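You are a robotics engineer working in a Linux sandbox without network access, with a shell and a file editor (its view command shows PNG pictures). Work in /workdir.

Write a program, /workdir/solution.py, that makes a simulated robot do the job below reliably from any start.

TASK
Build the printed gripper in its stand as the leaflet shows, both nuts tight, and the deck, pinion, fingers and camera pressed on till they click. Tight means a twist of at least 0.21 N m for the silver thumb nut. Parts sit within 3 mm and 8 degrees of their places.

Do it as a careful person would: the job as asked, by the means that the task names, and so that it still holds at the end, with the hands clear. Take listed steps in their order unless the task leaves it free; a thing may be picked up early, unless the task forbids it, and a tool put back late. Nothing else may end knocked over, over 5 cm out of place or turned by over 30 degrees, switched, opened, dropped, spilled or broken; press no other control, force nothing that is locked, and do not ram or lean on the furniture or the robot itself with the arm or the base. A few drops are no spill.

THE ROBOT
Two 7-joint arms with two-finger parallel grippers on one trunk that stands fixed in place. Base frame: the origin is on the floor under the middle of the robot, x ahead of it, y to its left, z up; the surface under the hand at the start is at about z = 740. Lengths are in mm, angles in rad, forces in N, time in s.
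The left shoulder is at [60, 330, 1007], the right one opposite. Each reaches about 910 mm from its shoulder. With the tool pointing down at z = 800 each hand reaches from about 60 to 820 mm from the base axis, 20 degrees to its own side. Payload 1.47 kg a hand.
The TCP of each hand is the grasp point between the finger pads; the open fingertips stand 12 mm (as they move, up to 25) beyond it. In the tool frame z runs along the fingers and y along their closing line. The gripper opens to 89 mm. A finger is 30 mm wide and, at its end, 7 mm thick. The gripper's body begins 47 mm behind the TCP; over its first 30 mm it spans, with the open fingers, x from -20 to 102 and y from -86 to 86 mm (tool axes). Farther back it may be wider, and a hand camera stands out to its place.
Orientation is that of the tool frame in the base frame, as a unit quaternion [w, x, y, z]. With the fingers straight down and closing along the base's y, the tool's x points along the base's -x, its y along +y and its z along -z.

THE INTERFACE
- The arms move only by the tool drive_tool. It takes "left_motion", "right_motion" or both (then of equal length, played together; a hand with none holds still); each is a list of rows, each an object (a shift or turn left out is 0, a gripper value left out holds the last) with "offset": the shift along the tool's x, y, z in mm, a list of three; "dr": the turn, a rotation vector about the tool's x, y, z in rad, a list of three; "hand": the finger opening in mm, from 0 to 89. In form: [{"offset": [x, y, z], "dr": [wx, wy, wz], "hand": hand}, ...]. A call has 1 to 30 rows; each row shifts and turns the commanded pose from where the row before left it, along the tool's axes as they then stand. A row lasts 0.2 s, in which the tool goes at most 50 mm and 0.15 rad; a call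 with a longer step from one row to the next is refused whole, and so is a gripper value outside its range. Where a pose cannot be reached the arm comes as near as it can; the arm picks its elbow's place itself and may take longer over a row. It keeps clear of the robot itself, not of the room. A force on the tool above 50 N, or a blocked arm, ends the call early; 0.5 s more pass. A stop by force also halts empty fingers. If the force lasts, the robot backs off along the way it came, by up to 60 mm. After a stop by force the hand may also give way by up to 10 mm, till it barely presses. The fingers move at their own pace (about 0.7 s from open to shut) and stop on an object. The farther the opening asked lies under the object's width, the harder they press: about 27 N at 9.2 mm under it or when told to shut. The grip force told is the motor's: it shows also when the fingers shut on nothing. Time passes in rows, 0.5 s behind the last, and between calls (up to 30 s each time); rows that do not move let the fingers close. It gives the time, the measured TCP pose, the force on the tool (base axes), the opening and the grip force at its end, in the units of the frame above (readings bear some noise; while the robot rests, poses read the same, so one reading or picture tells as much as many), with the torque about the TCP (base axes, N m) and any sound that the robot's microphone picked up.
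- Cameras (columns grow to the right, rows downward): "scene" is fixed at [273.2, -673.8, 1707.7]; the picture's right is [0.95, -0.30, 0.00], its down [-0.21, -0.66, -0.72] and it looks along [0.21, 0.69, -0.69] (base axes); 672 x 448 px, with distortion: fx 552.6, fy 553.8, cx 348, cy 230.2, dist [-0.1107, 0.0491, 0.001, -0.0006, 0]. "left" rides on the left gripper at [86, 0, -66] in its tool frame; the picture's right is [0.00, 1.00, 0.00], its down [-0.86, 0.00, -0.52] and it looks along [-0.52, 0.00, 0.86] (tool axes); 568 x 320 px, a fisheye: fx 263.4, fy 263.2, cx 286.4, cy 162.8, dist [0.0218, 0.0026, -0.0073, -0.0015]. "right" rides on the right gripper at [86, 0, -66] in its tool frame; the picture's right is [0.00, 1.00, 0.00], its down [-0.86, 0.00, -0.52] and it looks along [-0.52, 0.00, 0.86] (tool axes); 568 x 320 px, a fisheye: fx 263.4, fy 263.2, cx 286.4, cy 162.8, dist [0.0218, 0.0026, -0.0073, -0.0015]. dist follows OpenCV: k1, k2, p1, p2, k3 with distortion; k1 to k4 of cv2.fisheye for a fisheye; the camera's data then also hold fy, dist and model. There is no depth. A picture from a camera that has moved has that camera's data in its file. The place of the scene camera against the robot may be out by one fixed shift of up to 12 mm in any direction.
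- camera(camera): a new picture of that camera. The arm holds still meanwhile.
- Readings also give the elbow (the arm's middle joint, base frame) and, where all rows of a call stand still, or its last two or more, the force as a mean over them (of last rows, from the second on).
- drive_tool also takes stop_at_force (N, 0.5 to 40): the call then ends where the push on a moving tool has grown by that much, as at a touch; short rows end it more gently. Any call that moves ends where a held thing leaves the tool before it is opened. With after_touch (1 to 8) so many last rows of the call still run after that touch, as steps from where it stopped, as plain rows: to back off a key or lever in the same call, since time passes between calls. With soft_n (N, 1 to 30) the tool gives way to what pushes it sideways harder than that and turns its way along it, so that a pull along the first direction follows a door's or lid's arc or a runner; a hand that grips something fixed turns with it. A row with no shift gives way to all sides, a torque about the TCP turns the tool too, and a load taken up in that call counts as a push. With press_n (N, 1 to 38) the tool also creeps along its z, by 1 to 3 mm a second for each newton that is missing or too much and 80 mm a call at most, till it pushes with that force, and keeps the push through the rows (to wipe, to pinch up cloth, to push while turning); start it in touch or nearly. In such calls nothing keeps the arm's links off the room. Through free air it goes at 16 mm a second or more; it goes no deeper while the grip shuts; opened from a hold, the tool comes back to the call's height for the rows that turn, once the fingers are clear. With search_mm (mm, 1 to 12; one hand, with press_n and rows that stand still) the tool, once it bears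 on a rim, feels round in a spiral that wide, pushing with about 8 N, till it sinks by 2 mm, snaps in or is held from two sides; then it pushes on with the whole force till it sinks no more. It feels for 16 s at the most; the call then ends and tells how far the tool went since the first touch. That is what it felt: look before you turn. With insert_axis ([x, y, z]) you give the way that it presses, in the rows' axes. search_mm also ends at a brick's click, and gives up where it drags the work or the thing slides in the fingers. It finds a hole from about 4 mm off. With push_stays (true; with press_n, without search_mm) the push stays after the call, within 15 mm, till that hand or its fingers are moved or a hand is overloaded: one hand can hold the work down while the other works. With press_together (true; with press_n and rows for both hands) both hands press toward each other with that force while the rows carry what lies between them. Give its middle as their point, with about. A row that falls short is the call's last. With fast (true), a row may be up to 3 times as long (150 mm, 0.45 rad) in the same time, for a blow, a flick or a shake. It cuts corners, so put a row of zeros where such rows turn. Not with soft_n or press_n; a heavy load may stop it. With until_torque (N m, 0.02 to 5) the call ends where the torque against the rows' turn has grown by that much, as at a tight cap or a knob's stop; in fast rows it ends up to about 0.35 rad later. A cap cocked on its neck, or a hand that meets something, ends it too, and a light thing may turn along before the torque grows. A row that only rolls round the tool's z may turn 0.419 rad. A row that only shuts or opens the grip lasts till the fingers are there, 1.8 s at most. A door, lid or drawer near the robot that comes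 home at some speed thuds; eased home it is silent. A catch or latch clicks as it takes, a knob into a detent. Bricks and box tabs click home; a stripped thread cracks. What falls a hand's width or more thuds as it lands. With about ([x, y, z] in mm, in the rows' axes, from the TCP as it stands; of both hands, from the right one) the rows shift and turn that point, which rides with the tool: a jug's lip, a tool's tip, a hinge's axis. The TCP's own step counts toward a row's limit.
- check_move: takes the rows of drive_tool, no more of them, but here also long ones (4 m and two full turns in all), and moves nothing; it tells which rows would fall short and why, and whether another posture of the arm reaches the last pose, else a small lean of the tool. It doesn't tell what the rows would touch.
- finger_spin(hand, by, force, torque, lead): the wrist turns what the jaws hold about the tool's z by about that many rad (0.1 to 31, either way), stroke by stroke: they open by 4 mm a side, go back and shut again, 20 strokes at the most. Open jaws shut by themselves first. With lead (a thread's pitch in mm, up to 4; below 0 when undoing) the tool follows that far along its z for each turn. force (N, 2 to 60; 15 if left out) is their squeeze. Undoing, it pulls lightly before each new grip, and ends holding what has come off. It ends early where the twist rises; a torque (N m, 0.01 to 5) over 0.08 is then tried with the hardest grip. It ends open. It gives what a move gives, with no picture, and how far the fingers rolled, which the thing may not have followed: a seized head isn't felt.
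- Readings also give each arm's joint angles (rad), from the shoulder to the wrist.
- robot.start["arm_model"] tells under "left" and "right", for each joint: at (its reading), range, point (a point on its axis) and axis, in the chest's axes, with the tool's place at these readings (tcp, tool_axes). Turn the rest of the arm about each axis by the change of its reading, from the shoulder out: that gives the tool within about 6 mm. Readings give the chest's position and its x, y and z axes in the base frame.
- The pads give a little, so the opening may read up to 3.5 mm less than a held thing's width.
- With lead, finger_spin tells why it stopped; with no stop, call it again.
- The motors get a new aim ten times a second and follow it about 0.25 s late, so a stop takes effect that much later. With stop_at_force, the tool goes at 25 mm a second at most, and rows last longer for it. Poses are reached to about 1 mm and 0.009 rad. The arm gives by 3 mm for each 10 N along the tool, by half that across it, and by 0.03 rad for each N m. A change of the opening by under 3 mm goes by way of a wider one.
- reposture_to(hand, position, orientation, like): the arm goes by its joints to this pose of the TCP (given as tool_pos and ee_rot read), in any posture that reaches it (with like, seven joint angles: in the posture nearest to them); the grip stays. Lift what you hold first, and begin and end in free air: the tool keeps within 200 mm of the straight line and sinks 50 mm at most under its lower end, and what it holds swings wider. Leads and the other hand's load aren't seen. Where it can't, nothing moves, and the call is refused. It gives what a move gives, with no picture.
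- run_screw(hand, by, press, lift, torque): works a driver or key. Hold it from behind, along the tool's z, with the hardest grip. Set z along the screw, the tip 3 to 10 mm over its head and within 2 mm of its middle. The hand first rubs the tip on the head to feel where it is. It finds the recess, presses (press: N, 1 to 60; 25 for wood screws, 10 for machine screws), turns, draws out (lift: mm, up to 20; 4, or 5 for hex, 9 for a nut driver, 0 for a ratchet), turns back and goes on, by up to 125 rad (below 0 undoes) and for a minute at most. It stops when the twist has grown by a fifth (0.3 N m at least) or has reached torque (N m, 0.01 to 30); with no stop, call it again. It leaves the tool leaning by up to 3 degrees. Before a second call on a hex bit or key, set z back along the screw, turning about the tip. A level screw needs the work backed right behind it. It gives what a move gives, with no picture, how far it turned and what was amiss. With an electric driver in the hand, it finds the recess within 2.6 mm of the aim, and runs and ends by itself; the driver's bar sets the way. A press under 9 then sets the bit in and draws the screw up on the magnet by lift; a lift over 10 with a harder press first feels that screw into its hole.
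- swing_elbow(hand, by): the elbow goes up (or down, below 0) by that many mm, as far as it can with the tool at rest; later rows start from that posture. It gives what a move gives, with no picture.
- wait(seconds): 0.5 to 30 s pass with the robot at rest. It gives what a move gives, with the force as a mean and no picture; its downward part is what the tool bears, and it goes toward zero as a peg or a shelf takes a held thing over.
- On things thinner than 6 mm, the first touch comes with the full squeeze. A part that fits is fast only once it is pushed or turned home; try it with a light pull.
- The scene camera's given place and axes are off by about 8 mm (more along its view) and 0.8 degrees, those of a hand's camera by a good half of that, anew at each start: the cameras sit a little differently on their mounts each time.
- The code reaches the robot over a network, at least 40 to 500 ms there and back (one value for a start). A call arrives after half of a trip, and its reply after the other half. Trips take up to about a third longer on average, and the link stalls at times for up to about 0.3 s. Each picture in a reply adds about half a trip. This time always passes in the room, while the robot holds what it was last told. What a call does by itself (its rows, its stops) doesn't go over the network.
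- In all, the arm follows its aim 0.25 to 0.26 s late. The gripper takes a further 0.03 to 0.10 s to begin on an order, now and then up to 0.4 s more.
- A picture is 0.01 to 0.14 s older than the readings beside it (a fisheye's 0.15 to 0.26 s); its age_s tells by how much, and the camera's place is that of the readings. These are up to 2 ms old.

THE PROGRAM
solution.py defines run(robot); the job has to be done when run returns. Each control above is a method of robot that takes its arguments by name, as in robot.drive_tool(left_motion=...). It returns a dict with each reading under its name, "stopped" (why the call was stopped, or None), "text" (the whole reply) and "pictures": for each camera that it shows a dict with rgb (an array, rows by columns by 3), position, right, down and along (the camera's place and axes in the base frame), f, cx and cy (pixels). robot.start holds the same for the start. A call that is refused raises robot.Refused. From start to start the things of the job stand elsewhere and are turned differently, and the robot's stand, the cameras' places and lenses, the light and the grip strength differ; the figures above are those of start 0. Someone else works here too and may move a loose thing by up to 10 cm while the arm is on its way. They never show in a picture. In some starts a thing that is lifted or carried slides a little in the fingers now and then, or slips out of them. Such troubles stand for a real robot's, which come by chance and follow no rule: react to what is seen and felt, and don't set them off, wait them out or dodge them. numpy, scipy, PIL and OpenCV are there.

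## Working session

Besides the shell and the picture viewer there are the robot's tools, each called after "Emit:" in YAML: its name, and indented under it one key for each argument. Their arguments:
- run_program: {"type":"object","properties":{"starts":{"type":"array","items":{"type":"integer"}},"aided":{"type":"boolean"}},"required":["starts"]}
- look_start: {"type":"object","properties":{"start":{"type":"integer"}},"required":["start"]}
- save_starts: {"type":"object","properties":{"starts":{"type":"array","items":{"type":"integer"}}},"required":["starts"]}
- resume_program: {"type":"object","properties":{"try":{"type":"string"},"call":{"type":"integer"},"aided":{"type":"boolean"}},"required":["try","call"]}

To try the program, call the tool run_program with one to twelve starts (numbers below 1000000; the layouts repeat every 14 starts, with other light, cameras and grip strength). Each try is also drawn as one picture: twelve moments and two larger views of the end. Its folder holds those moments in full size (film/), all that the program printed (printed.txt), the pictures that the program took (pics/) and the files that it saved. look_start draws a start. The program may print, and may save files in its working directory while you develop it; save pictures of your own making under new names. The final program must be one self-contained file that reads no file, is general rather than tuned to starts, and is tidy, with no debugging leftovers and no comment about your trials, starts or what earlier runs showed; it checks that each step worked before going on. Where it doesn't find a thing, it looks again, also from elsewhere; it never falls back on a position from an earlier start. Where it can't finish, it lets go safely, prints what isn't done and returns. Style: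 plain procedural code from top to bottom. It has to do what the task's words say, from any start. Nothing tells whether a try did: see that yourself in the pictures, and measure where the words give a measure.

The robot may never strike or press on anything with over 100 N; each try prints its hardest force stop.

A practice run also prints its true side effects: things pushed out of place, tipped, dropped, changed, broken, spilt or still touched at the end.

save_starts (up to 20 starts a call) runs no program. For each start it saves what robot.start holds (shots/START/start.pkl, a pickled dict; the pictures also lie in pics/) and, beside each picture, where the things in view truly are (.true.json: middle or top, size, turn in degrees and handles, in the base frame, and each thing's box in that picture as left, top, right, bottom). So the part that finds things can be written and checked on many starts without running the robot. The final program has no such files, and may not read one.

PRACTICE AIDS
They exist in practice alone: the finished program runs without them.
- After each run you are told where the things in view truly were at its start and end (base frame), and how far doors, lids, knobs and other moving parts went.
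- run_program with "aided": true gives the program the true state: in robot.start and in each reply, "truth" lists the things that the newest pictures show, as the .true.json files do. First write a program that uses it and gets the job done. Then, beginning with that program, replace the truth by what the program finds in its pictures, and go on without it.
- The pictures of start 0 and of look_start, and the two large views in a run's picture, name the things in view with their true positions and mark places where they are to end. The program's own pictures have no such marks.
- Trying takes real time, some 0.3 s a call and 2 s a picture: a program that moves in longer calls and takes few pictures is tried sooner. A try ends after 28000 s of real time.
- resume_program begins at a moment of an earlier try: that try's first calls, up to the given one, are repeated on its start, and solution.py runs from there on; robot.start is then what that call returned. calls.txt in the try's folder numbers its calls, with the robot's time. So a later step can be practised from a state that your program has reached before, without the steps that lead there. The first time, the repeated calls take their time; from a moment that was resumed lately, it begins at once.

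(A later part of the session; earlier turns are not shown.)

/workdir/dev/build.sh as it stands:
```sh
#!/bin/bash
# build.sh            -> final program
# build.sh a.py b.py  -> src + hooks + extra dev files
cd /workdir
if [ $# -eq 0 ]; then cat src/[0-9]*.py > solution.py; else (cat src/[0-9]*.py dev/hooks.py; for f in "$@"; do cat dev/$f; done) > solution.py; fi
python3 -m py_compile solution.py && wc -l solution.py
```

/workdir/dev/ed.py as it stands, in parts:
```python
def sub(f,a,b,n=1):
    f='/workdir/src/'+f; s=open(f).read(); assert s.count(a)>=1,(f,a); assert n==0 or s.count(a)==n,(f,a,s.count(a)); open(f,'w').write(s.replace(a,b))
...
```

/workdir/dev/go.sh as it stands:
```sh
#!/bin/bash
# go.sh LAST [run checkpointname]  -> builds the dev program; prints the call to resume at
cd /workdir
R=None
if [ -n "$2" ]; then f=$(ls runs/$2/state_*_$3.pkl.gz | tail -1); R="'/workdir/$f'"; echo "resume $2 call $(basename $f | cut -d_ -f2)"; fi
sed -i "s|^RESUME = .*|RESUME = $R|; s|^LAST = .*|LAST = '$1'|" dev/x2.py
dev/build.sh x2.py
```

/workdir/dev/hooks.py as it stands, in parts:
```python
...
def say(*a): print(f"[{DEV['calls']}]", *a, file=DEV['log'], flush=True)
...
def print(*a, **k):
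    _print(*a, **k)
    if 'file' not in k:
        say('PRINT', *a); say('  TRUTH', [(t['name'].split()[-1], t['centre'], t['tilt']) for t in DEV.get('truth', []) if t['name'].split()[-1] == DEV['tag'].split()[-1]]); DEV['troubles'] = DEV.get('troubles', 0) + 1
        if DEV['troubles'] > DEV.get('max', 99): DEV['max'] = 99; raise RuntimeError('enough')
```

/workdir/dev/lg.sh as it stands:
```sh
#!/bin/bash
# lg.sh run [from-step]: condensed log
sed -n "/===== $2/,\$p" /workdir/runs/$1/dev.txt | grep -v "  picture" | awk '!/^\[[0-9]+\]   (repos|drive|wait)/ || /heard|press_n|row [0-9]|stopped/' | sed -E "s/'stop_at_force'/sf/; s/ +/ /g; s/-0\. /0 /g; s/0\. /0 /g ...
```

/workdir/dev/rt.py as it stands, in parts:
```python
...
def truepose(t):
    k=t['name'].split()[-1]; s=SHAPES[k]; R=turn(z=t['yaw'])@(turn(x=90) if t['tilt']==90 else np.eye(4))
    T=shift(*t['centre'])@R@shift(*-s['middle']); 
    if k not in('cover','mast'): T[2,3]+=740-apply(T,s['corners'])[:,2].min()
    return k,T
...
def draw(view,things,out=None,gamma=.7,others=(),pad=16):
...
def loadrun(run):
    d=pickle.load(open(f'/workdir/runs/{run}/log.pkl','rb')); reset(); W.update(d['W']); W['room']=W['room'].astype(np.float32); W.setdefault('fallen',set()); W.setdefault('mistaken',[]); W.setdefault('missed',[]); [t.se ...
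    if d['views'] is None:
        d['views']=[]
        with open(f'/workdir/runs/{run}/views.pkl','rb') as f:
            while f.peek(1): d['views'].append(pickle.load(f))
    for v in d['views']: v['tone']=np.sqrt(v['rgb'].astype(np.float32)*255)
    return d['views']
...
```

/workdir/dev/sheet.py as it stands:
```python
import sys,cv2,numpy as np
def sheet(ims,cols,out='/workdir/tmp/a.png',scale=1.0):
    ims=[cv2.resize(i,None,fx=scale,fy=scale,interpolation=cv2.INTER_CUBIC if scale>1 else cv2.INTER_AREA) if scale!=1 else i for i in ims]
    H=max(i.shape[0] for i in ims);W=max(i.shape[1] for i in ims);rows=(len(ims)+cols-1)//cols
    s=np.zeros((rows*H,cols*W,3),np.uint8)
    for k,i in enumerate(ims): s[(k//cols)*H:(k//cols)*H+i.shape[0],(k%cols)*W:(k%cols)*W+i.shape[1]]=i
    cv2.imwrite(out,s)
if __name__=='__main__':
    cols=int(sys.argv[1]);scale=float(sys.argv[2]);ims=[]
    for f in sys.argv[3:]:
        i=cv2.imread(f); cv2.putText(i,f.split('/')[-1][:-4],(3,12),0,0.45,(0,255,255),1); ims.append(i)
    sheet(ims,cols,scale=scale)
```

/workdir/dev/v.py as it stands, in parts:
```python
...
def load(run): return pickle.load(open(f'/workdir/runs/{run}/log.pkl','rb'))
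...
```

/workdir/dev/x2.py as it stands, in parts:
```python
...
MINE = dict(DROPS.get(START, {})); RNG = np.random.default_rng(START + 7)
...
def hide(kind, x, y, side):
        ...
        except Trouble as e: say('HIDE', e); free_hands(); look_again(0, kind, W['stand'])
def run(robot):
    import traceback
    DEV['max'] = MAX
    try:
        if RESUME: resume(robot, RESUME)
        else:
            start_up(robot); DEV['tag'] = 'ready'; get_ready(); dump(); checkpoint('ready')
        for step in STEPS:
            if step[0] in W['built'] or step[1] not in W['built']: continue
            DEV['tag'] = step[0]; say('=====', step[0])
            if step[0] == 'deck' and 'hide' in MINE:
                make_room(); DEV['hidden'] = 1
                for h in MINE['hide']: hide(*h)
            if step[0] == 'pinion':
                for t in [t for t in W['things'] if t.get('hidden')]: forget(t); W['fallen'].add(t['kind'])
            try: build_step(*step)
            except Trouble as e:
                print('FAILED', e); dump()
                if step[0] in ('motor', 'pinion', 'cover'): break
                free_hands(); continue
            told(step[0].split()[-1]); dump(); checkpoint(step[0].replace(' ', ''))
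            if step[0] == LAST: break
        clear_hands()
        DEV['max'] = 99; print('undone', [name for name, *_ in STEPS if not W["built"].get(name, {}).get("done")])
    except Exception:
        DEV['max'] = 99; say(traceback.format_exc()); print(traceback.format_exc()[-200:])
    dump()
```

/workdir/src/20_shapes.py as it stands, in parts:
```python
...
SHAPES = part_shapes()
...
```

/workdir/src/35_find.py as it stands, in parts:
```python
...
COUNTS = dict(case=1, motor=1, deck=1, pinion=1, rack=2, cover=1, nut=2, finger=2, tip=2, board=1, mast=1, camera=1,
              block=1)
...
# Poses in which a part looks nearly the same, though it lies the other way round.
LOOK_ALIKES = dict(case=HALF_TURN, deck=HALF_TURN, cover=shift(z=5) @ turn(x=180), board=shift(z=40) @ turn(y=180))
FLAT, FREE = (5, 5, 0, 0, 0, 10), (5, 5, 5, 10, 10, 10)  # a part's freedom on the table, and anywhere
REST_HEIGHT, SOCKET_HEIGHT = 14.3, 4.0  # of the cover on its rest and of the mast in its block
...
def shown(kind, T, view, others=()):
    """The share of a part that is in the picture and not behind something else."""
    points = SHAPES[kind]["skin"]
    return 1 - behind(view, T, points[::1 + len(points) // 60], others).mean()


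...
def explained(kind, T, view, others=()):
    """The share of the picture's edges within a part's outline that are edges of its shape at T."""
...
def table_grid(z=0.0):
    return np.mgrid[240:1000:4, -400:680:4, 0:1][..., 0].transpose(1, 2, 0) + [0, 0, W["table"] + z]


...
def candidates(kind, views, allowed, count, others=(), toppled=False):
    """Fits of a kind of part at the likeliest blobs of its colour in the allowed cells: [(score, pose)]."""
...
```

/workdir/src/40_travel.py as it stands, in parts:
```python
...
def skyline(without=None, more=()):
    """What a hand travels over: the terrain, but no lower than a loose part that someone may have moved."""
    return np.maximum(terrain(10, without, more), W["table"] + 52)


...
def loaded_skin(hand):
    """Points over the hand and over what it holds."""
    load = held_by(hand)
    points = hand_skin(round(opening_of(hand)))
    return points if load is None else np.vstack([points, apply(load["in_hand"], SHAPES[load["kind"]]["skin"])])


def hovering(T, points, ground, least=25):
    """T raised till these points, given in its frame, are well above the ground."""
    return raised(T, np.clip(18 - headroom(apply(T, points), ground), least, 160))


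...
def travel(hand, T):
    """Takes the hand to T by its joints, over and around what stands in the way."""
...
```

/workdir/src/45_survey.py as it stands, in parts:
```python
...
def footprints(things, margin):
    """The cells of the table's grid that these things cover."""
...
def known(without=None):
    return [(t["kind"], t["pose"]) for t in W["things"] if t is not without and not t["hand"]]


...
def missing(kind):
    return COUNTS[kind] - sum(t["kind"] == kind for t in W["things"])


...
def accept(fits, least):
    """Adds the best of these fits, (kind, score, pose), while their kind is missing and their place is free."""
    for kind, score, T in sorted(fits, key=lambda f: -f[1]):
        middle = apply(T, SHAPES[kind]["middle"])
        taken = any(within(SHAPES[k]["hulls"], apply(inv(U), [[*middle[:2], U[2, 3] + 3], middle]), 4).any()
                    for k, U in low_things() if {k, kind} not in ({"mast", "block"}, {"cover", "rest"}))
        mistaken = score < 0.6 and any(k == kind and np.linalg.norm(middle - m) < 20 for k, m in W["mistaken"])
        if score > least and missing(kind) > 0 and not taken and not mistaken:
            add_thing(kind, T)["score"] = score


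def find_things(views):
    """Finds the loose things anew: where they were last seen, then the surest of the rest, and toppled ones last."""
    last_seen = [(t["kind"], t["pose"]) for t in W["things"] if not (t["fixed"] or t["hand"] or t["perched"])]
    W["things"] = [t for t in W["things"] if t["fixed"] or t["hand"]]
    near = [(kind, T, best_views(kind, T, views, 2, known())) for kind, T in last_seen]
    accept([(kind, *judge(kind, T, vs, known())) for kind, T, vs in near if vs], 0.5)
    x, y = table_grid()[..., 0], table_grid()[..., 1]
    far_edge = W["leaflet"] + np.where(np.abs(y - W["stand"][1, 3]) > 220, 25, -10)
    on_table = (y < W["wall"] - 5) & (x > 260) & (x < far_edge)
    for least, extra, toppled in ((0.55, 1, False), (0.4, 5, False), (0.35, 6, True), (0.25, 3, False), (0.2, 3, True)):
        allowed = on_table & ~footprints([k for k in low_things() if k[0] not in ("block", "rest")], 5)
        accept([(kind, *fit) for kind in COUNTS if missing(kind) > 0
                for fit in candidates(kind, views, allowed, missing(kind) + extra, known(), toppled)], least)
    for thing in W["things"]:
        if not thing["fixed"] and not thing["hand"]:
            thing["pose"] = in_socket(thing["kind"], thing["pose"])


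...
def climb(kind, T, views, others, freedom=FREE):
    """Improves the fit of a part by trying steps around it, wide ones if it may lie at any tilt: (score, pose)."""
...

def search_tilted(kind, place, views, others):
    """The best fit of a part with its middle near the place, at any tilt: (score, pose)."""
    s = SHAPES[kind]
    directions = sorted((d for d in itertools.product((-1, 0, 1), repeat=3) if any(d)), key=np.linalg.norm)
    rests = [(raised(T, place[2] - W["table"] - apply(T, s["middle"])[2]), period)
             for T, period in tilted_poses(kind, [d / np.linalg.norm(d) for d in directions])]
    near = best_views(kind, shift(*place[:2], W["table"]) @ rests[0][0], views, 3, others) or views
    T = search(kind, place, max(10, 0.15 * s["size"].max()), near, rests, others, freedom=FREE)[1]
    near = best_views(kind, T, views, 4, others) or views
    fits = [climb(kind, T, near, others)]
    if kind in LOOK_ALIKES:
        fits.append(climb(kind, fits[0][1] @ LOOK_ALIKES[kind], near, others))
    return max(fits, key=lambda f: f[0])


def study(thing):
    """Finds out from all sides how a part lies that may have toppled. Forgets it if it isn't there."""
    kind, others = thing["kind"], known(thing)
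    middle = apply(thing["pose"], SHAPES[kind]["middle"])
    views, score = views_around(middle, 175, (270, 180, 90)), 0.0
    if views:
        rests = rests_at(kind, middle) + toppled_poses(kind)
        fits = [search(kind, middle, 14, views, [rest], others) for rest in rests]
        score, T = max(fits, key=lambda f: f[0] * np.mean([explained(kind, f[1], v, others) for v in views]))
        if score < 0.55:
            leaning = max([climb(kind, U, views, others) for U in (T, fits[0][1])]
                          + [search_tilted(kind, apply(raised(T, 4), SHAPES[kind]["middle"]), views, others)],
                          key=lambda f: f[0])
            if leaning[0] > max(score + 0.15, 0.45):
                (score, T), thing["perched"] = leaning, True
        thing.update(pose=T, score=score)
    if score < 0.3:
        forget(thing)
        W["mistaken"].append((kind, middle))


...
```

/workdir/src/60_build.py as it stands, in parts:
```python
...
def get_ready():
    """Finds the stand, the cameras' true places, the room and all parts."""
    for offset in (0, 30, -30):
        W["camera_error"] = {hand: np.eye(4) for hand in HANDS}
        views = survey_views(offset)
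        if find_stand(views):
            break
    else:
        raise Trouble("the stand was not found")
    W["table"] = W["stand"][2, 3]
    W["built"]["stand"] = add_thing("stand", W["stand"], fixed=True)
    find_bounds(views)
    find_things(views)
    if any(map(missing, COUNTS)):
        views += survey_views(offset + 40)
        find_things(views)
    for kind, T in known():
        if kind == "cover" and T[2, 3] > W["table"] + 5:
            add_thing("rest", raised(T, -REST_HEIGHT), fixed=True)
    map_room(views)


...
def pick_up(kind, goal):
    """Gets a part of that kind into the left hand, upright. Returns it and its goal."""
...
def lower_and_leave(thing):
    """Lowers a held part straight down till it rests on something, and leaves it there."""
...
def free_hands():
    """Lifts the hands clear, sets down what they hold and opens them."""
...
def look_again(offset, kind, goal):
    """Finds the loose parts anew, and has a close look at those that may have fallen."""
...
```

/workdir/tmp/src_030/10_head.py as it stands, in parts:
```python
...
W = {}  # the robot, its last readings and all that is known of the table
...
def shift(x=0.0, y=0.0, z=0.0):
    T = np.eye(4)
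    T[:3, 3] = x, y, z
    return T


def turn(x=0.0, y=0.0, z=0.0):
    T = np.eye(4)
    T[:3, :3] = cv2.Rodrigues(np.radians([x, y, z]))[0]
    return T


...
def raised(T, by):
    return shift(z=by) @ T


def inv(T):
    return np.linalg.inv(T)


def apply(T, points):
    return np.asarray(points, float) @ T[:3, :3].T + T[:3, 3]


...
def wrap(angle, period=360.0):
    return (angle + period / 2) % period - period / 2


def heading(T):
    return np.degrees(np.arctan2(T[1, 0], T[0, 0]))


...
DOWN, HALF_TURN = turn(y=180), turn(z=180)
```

```bash
cd /workdir/dev; python3 - <<'E'
from ed import *
sub('35_find.py','''LOOK_ALIKES = dict(case=HALF_TURN, deck=HALF_TURN, cover=shift(z=5) @ turn(x=180), board=shift(z=40) @ turn(y=180))
''','''LOOK_ALIKES = dict(case=[HALF_TURN], deck=[shift(z=18.8) @ DOWN, HALF_TURN], cover=[shift(z=5) @ DOWN],
                   nut=[shift(z=35.5) @ DOWN], board=[shift(z=40) @ DOWN])
''')
sub('45_survey.py','''    fits = [climb(kind, T, near, others)]
    if kind in LOOK_ALIKES:
        fits.append(climb(kind, fits[0][1] @ LOOK_ALIKES[kind], near, others))
    return max(fits, key=lambda f: f[0])
''','''    best = climb(kind, T, near, others)
    for twin in LOOK_ALIKES.get(kind, ()):
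        best = likeliest(kind, [best, climb(kind, best[1] @ twin, near, others)], near, others)
    return best
''')
sub('45_survey.py','''def search_tilted(''','''def likeliest(kind, fits, views, others):
    """Of these fits, (score, pose), the one that scores well and leaves least in the pictures unexplained."""
    return max(fits, key=lambda f: f[0] * np.mean([explained(kind, f[1], v, others) for v in views]))


def search_tilted(''')
sub('45_survey.py','''        score, T = max(fits, key=lambda f: f[0] * np.mean([explained(kind, f[1], v, others) for v in views]))
''','''        score, T = likeliest(kind, fits, views, others)
''')
s=open('x2.py').read()
s=s.replace("def run(robot):","""def lean_on(kind, x, y, a):
    for _ in range(3):
        try:
            P = W['stand'] @ shift(x, y, 30) @ turn(z=a); hid = [t for t in W['things'] if t.get('hidden')]
            for t in hid: t['fixed'] = True
            thing, P = pick_up(kind, raised(P, 60))
            for t in hid: t['fixed'] = False
            travel('left', hovering(P @ inv(thing['in_hand']), loaded_skin('left'), skyline())); lower_and_leave(thing); thing['hidden'] = True; return say('LEANED', kind)
        except Trouble as e: say('LEAN', e); free_hands(); look_again(0, kind, W['stand'])
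def run(robot):""").replace("for h in MINE['hide']: hide(*h)","for h in MINE['hide']: lean_on(*h)")
open('x2.py','w').write(s)
E
cat > drops.py <<'E'
DROPS = {
 51: {'cover': (-30, 50), 'pinion': (-45, -42)},
 52: {'back rack': (40, -42), 'right nut': (95, 10), 'camera': (-30, -55)},
 53: {'deck': (20, -50), 'right finger': (-50, -45)},
 54: {'board': (40, 45)},
 55: {'cover': (75, -30), 'left nut': (-60, 42)},
 56: {'hide': [('cover', 5, -66, 0)], 'board': (-45, -60)},
 57: {'hide': [('rack', 20, 50, 0), ('tip', -55, -46, 0)], 'board': (0, -120)},
}
E
(timeout 500 python3 k5.py 030_start53 028_start45 2>&1 | cut -c1-200 > ../tmp/a.txt &  timeout 500 python3 q3.py 030_start50 030_start51 030_start52 030_start53 030_start54 030_start55 2>&1 | cut -c1-260; wait); cat ../tmp/a.txt; cat q3.py
```

```text
030_start50 cover 4s missing [] wrong []
030_start50 left tip 3s missing [] wrong []
030_start51 pinion 1s missing [] wrong []
030_start51 pinion 1s missing [] wrong []
030_start52 back rack 5s missing [] wrong []
030_start53 deck 5s missing ['deck'] wrong []
030_start53 deck 6s missing [] wrong [('deck', [592.0, 137.0, 755.0], 0.29)]
030_start54 motor 10s missing [] wrong []
030_start54 cover 3s missing [] wrong []
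030_start54 board 2s missing [] wrong []
030_start54 board 0s missing [] wrong []
030_start54 mast 3s missing [] wrong []
030_start55 case 2s missing [] wrong []
030_start55 motor 2s missing [] wrong []
030_start55 motor 2s missing [] wrong []
030_start55 cover 17s missing ['finger'] wrong [('cover', [611.0, -237.0, 824.0], 0.2)]
030_start55 cover 11s missing [] wrong [('cover', [609.0, -259.0, 767.0], 0.27)]
030_start53 deck 37s [(np.float64(0.69), array([592., 126., 778.]), 34)] [([591.0, 126.0, 778.0], 35)]
   plan ('left', np.float64(46.0), 11, array([  -0.,   51.,   29.,  101., -101.,   42.]), np.float64(0.0)) 1s
028_start45 nut 25s [(np.float64(0.65), array([576., 216., 752.]), 4)] [([575.0, 217.0, 751.0], 0), ([603.0, 66.0, 825.0], 0)]
   plan ('left', np.float64(27.050995554017035), 18, array([-11.,   6.,  32.,  43., 160.,  -6.]), np.float64(0.0)) 3s
"""replay all later surveys of runs: q3.py run..."""
import rt
from rt import *
import sys,re,time
def surveys(run):
    pics=[]; out=[]
    for l in open(f'/workdir/runs/{run}/dev.txt'):
        m=re.search(r'picture (\d+):(.*)',l)
        if m: pics.append(int(m[1])); tag=m[2]
        if 'PRINT' in l: pics=[]
        if '] found' in l and tag!='ready' and [o[1] for o in out].count(tag)<2: out.append((pics[-9:],tag))
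    return out
for run in sys.argv[1:]:
    V=loadrun(run); W['read']=pickle.load(open('/workdir/shots/0/start.pkl','rb')); built=dict(W['built'])
    for idx,tag in surveys(run):
        views=[V[i] for i in idx]; W['things']=[dict(t) for t in views[-1]['things']]; W['mistaken']=[]
        names=[s[0] for s in STEPS]; W['built']={n:t for n,t in built.items() if n=='stand' or names.index(n)<names.index(tag)}
        t=time.time(); find_things(views); tr={(x['name'].split()[-1],tuple(x['centre'])):x for v in views for x in v['truth'] or []}
        bad=[]
        for x in W['things']:
            if x['fixed'] or x['hand'] or x['kind']=='block': continue
            m=apply(x['pose'],SHAPES[x['kind']]['middle']); d=min([np.linalg.norm(m-c) for k,c in tr if k==x['kind']],default=999)
            if d>6: bad.append((x['kind'],m.round().tolist(),round(float(x['score']),2)))
        print(run,tag,f'{time.time()-t:.0f}s','missing',[k for k in COUNTS if missing(k)],'wrong',bad,flush=True)
```

```bash
cd /workdir/dev; cat > q11.py <<'E'
"""replay first surveys"""
from rt import *
import sys,time
for run in sys.argv[1:]:
    V=loadrun(run); W['read']=pickle.load(open('/workdir/shots/0/start.pkl','rb')); views=V[:9]
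    for v in views:
        for k in [k for k in v if k in('grid','tints') or isinstance(k,tuple)]: del v[k]
    W['built']={'stand':W['built']['stand']}; W['things']=[W['built']['stand']]; W['mistaken']=[]
    t=time.time(); find_things(views); tr={(x['name'].split()[-1],tuple(x['centre'])):x for v in views for x in v['truth'] or []}; bad=[]
    for x in W['things']:
        if x['fixed'] or x['kind']=='block': continue
        m=apply(x['pose'],SHAPES[x['kind']]['middle']); d,y=min([(np.linalg.norm(m-c),tr[k,c]['yaw']) for k,c in tr if k==x['kind']],default=(999,0))
        if d>5 or x['kind']=='board': bad.append((x['kind'],round(d,1),round(wrap(heading(x['pose'])-y)),round(float(x['score']),2)))
    print(run,f'{time.time()-t:.0f}s','missing',[k for k in COUNTS if missing(k)],str(bad).replace('np.float64',''),flush=True)
E
(python3 q11.py $(ls ../runs | grep '^030') 029_start48 029_start49 > ../tmp/a.txt 2>&1 & python3 q11.py $(ls ../runs | grep '^028') 029_start110; wait); cat ../tmp/a.txt; cd ..; dev/go.sh camera; rm -rf tmp/src_031; cp -r src tmp/src_031
```

```text
028_start42 7s missing [] [('board', (0.9), 0, 0.66)]
028_start43 7s missing [] [('board', (1.3), 0, 0.49)]
028_start44 7s missing [] [('board', (1.4), 0, 0.5)]
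028_start45 7s missing [] [('board', (1.8), -1, 0.52)]
028_start46 7s missing [] [('board', (1.8), 1, 0.51)]
028_start47 5s missing [] [('board', (2.0), 0, 0.72)]
029_start110 14s missing [] [('board', (1.1), 0, 0.73), ('nut', (252.4), 9, 0.62), ('motor', (484.9), -8, 0.31)]
030_start112 7s missing [] [('board', (0.6), 0, 0.69)]
030_start50 7s missing [] [('board', (1.4), 0, 0.61)]
030_start51 5s missing [] [('board', (1.2), -1, 0.75)]
030_start52 7s missing [] [('board', (1.5), 0, 0.63)]
030_start53 6s missing [] [('board', (0.9), 0, 0.54)]
030_start54 6s missing [] [('board', (1.1), 0, 0.79)]
030_start55 7s missing [] [('board', (1.2), 0, 0.81)]
029_start48 6s missing [] [('board', (1.2), 0, 0.56)]
029_start49 5s missing [] [('board', (1.6), -1, 0.6)]
2271 solution.py
```

```bash
cd /workdir; dev/lg.sh 029_start110 motor 330 | grep -v "^\[[0-9]*\] picture" | head -16; grep -m2 "found" runs/029_start110/dev.txt | cut -c1-900; cat runs/027_start110/printed.txt | head; cd dev; cat > q12.py <<'E'
from rt import *
V=loadrun('029_start110'); W['read']=pickle.load(open('/workdir/shots/0/start.pkl','rb'))
t=[x for v in V[:9] for x in v['truth'] if x['name'].endswith('motor')][0]; k,T=truepose(t)
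print([round(shown(k,T,v),2) for v in V[:9]])
sheet([draw(v,[(k,T)]) for v in (V[3],V[7],V[8])],2,'/workdir/tmp/o.png')
E
python3 q12.py
```

```text
[106] ===== motor
[106] plan_fetch motor 0s ('left', 'tilt', 30, 'w', 35, 'to', array([370., -20.]), 'lean', 0)
[111] PRINT motor: the motor is not as it was
[111] TRUTH []
[146] found 2s [('deck', [759.0, 379.0], 0, 0.85), ('board', [522.0, -125.0], 90, 0.77), ('cover', [722.0, 99.0], 0, 0.76), ('tip', [474.0, 83.0], 0, 0.75), ('tip', [409.0, 57.0], 0, 0.73), ('rack', [565.0, 400.0], 0, 0.73), ('pinion', [470.0, -20.0], 0, 0.7), ('nut', [540.0, 230.0], 0, 0.68), ('block', [728.0, -69.0], 0, 0.65),
[153] study motor 2s 0.04 [362. 389. 760.] lean 127 TRUE [([325.0, 363.0, 770.0], 0)]
[172] find_fallen 24s [] TRUE [([325.0, 363.0, 770.0], 0)]
[172] PRINT motor: no motor was seen
[172] TRUTH [('motor', [325.0, 363.0, 770.0], 0)]
[207] found 1s [('deck', [759.0, 379.0], 0, 0.85), ('rack', [565.0, 400.0], 0, 0.8), ('cover', [722.0, 99.0], 0, 0.78), ('tip', [474.0, 83.0], 0, 0.75), ('tip', [409.0, 56.0], 0, 0.73), ('pinion', [470.0, -21.0], 0, 0.72), ('nut', [539.0, 230.0], 0, 0.71), ('board', [522.0, -125.0], 90, 0.69), ('block', [728.0, -69.0], 0, 0.64),
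[217] study motor 2s 0.61 [326. 363. 770.] lean 0 TRUE [([325.0, 363.0, 770.0], 0)]
[221] inspect motor 0.69 [326. 364.] lean 0 moved 0.5
[230] SLID motor [ 0 0 4.3 -0.1 0 0.2]
[230] line_up [-0.1 -0.2 0.2]
[233] drive l n=30 {sf: 5} [605.9, 138.5, 799.3] F [0.1, 1.1, 0.8] M [0.03, -0.02, 0.01] w 35.0 25.9 row 28: TOUCH 
[233] off [0.6 0 4. ]
[59] found 17s [('deck', [759.0, 379.0], 0, 0.84), ('tip', [474.0, 83.0], 0, 0.78), ('cover', [722.0, 99.0], 0, 0.76), ('tip', [409.0, 56.0], 0, 0.74), ('rack', [565.0, 400.0], 0, 0.73), ('board', [521.0, -126.0], 90, 0.71), ('pinion', [780.0, 244.0], 0, 0.7), ('case', [503.0, 312.0], 0, 0.69), ('block', [728.0, -69.0], 0, 0.66), ('camera', [535.0, 32.0], 0, 0.64), ('nut', [374.0, 422.0], 0, 0.62), ('finger', [476.0, -203.0], 0, 0.61), ('rack', [461.0, 193.0], 0, 0.6), ('finger', [733.0, -204.0], 0, 0.59), ('nut', [540.0, 230.0], 0, 0.72), ('mast', [722.0, -100.0], 0, 0.54), ('motor', [858.0, 362.0], 0, 0.31)] missing []
[146] found 2s [('deck', [759.0, 379.0], 0, 0.85), ('board', [522.0, -125.0], 90, 0.77), ('cover', [722.0, 99.0], 0, 0.76), ('tip', [474.0, 83.0], 0, 0.75), ('tip', [409.0, 57.0], 0, 0.73), ('rack', [565.0, 400.0], 0, 0.73), ('pinion', [470.0, -20.0], 0, 0.7), ('nut', [540.0, 230.0], 0, 0.68), ('block', [728.0, -69.0], 0, 0.65), ('mast', [721.0, -100.0], 0, 0.65), ('camera', [536.0, 33.0], 0, 0.64), ('finger', [476.0, -203.0], 0, 0.62), ('finger', [733.0, -204.0], 0, 0.6), ('rack', [461.0, 192.0], 0, 0.58), ('motor', [377.0, 404.0], 0, 0.66), ('nut', [652.0, 240.0], 0, 0.68)] missing []
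motor: the motor is not as it was
back rack: the rack slipped out of the fingers
front rack: the camera slipped out of the fingers
front rack: no hand can take the rack as it lies
front rack: no hand can take the rack as it lies
front rack: no hand can take the rack as it lies
front rack: no hand can take the rack as it lies
front rack: no hand can take the rack as it lies
front rack: no hand can take the rack as it lies
Stopped: the front rack could not be put in.
[np.float64(0.0), np.float64(0.0), np.float64(0.0), np.float64(1.0), np.float64(0.25), np.float64(0.0), np.float64(0.0), np.float64(0.6), np.float64(0.87)]
```

View /workdir/tmp/o.png

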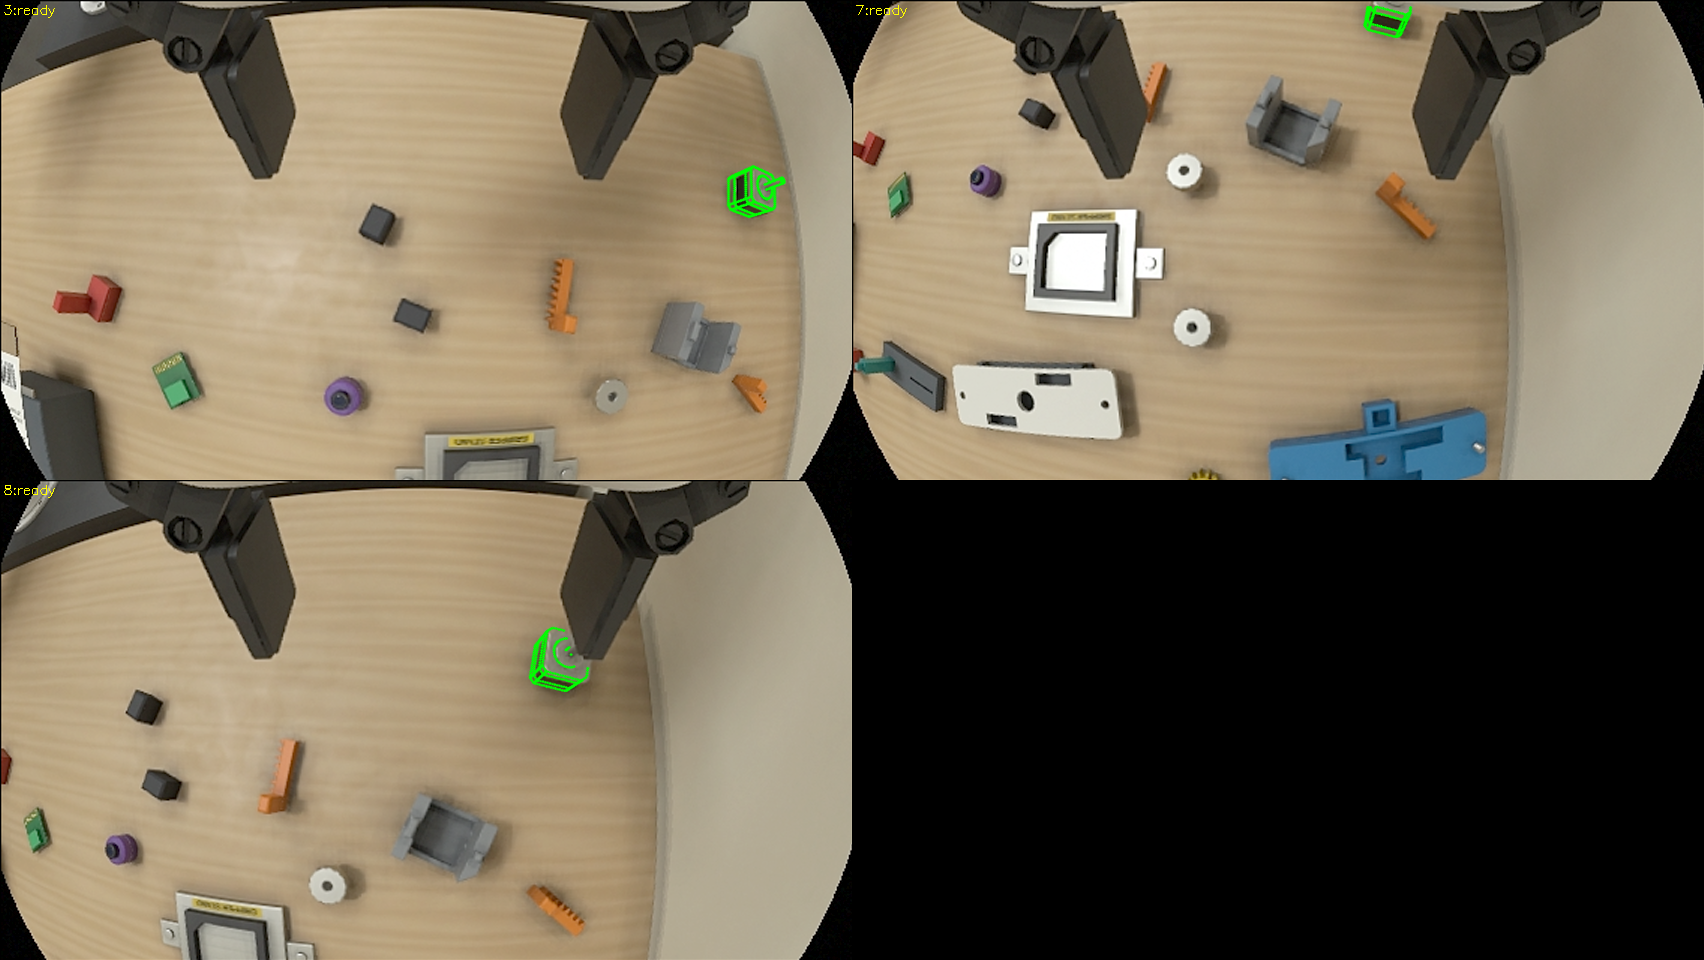

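```bash
cd /workdir/dev; python3 - <<'E'
from ed import *
sub('60_build.py','''    if any(map(missing, COUNTS)):
''','''    if any(map(missing, COUNTS)) or any(t.get("score", 1) < 0.4 for t in W["things"]):
''')
sub('45_survey.py','''    for kind, score, T in sorted(fits, key=lambda f: -f[1]):
        middle''','''    for kind, score, T in sorted(fits, key=lambda f: 0.1 * (f[0] == "nut") - f[1]):  # the motor's top looks like a nut
        middle''')
E
cat > q13.py <<'E'
from rt import *
V=loadrun('029_start110'); W['read']=pickle.load(open('/workdir/shots/0/start.pkl','rb')); views=V[:9]
W['built']={'stand':W['built']['stand']}; W['things']=[W['built']['stand']]; W['mistaken']=[]
x, y = table_grid()[..., 0], table_grid()[..., 1]
far_edge = W["leaflet"] + np.where(np.abs(y - W["stand"][1, 3]) > 220, 25, -10)
on_table = (y < W["wall"] - 5) & (x > 260) & (x < far_edge)&~footprints(known(),5)
for k in ('motor','nut'): print(k,[(round(float(s),2),T[:2,3].round().tolist()) for s,T in candidates(k,views,on_table,7,known())])
E
python3 q13.py; python3 q11.py 029_start110
```

```text
motor [(0.31, [502.0, 310.0]), (0.21, [726.0, -71.0]), (0.16, [706.0, 163.0]), (0.63, [377.0, 404.0]), (0.18, [740.0, 37.0]), (0.19, [658.0, -232.0]), (0.21, [583.0, -234.0])]
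nut [(0.62, [374.0, 422.0]), (0.17, [742.0, 29.0]), (0.16, [702.0, 169.0]), (0.19, [730.0, 170.0]), (0.64, [653.0, 240.0]), (0.32, [850.0, 368.0]), (0.72, [540.0, 230.0])]
029_start110 14s missing [] [('board', (1.1), 0, 0.73), ('nut', (252.4), 9, 0.62), ('motor', (484.9), -8, 0.31)]
```

```bash
cd /workdir/dev; python3 - <<'E'
from ed import *
sub('45_survey.py','((0.55, 1, False), (0.4, 5, False)','((0.55, 4, False), (0.4, 5, False)')
E
(python3 q11.py $(ls ../runs | grep '^030') > ../tmp/a.txt 2>&1 & python3 q11.py $(ls ../runs | grep '^028') 029_start110; wait); cat ../tmp/a.txt; cd ..; dev/go.sh camera; rm -rf tmp/src_031; cp -r src tmp/src_031
```

```text
028_start42 9s missing [] [('board', (0.9), 0, 0.66)]
028_start43 9s missing [] [('board', (1.3), 0, 0.49)]
028_start44 9s missing [] [('board', (1.4), 0, 0.5)]
028_start45 10s missing [] [('board', (1.8), -1, 0.52)]
028_start46 9s missing [] [('board', (1.8), 1, 0.51)]
028_start47 7s missing [] [('board', (2.0), 0, 0.72)]
029_start110 7s missing [] [('board', (1.1), 0, 0.73)]
030_start112 8s missing [] [('board', (0.6), 0, 0.69)]
030_start50 8s missing [] [('board', (1.4), 0, 0.61)]
030_start51 7s missing [] [('board', (1.2), -1, 0.75)]
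030_start52 8s missing [] [('board', (1.5), 0, 0.63)]
030_start53 9s missing [] [('board', (0.9), 0, 0.54)]
030_start54 8s missing [] [('board', (1.1), 0, 0.79)]
030_start55 8s missing [] [('board', (1.2), 0, 0.81)]
2271 solution.py
```

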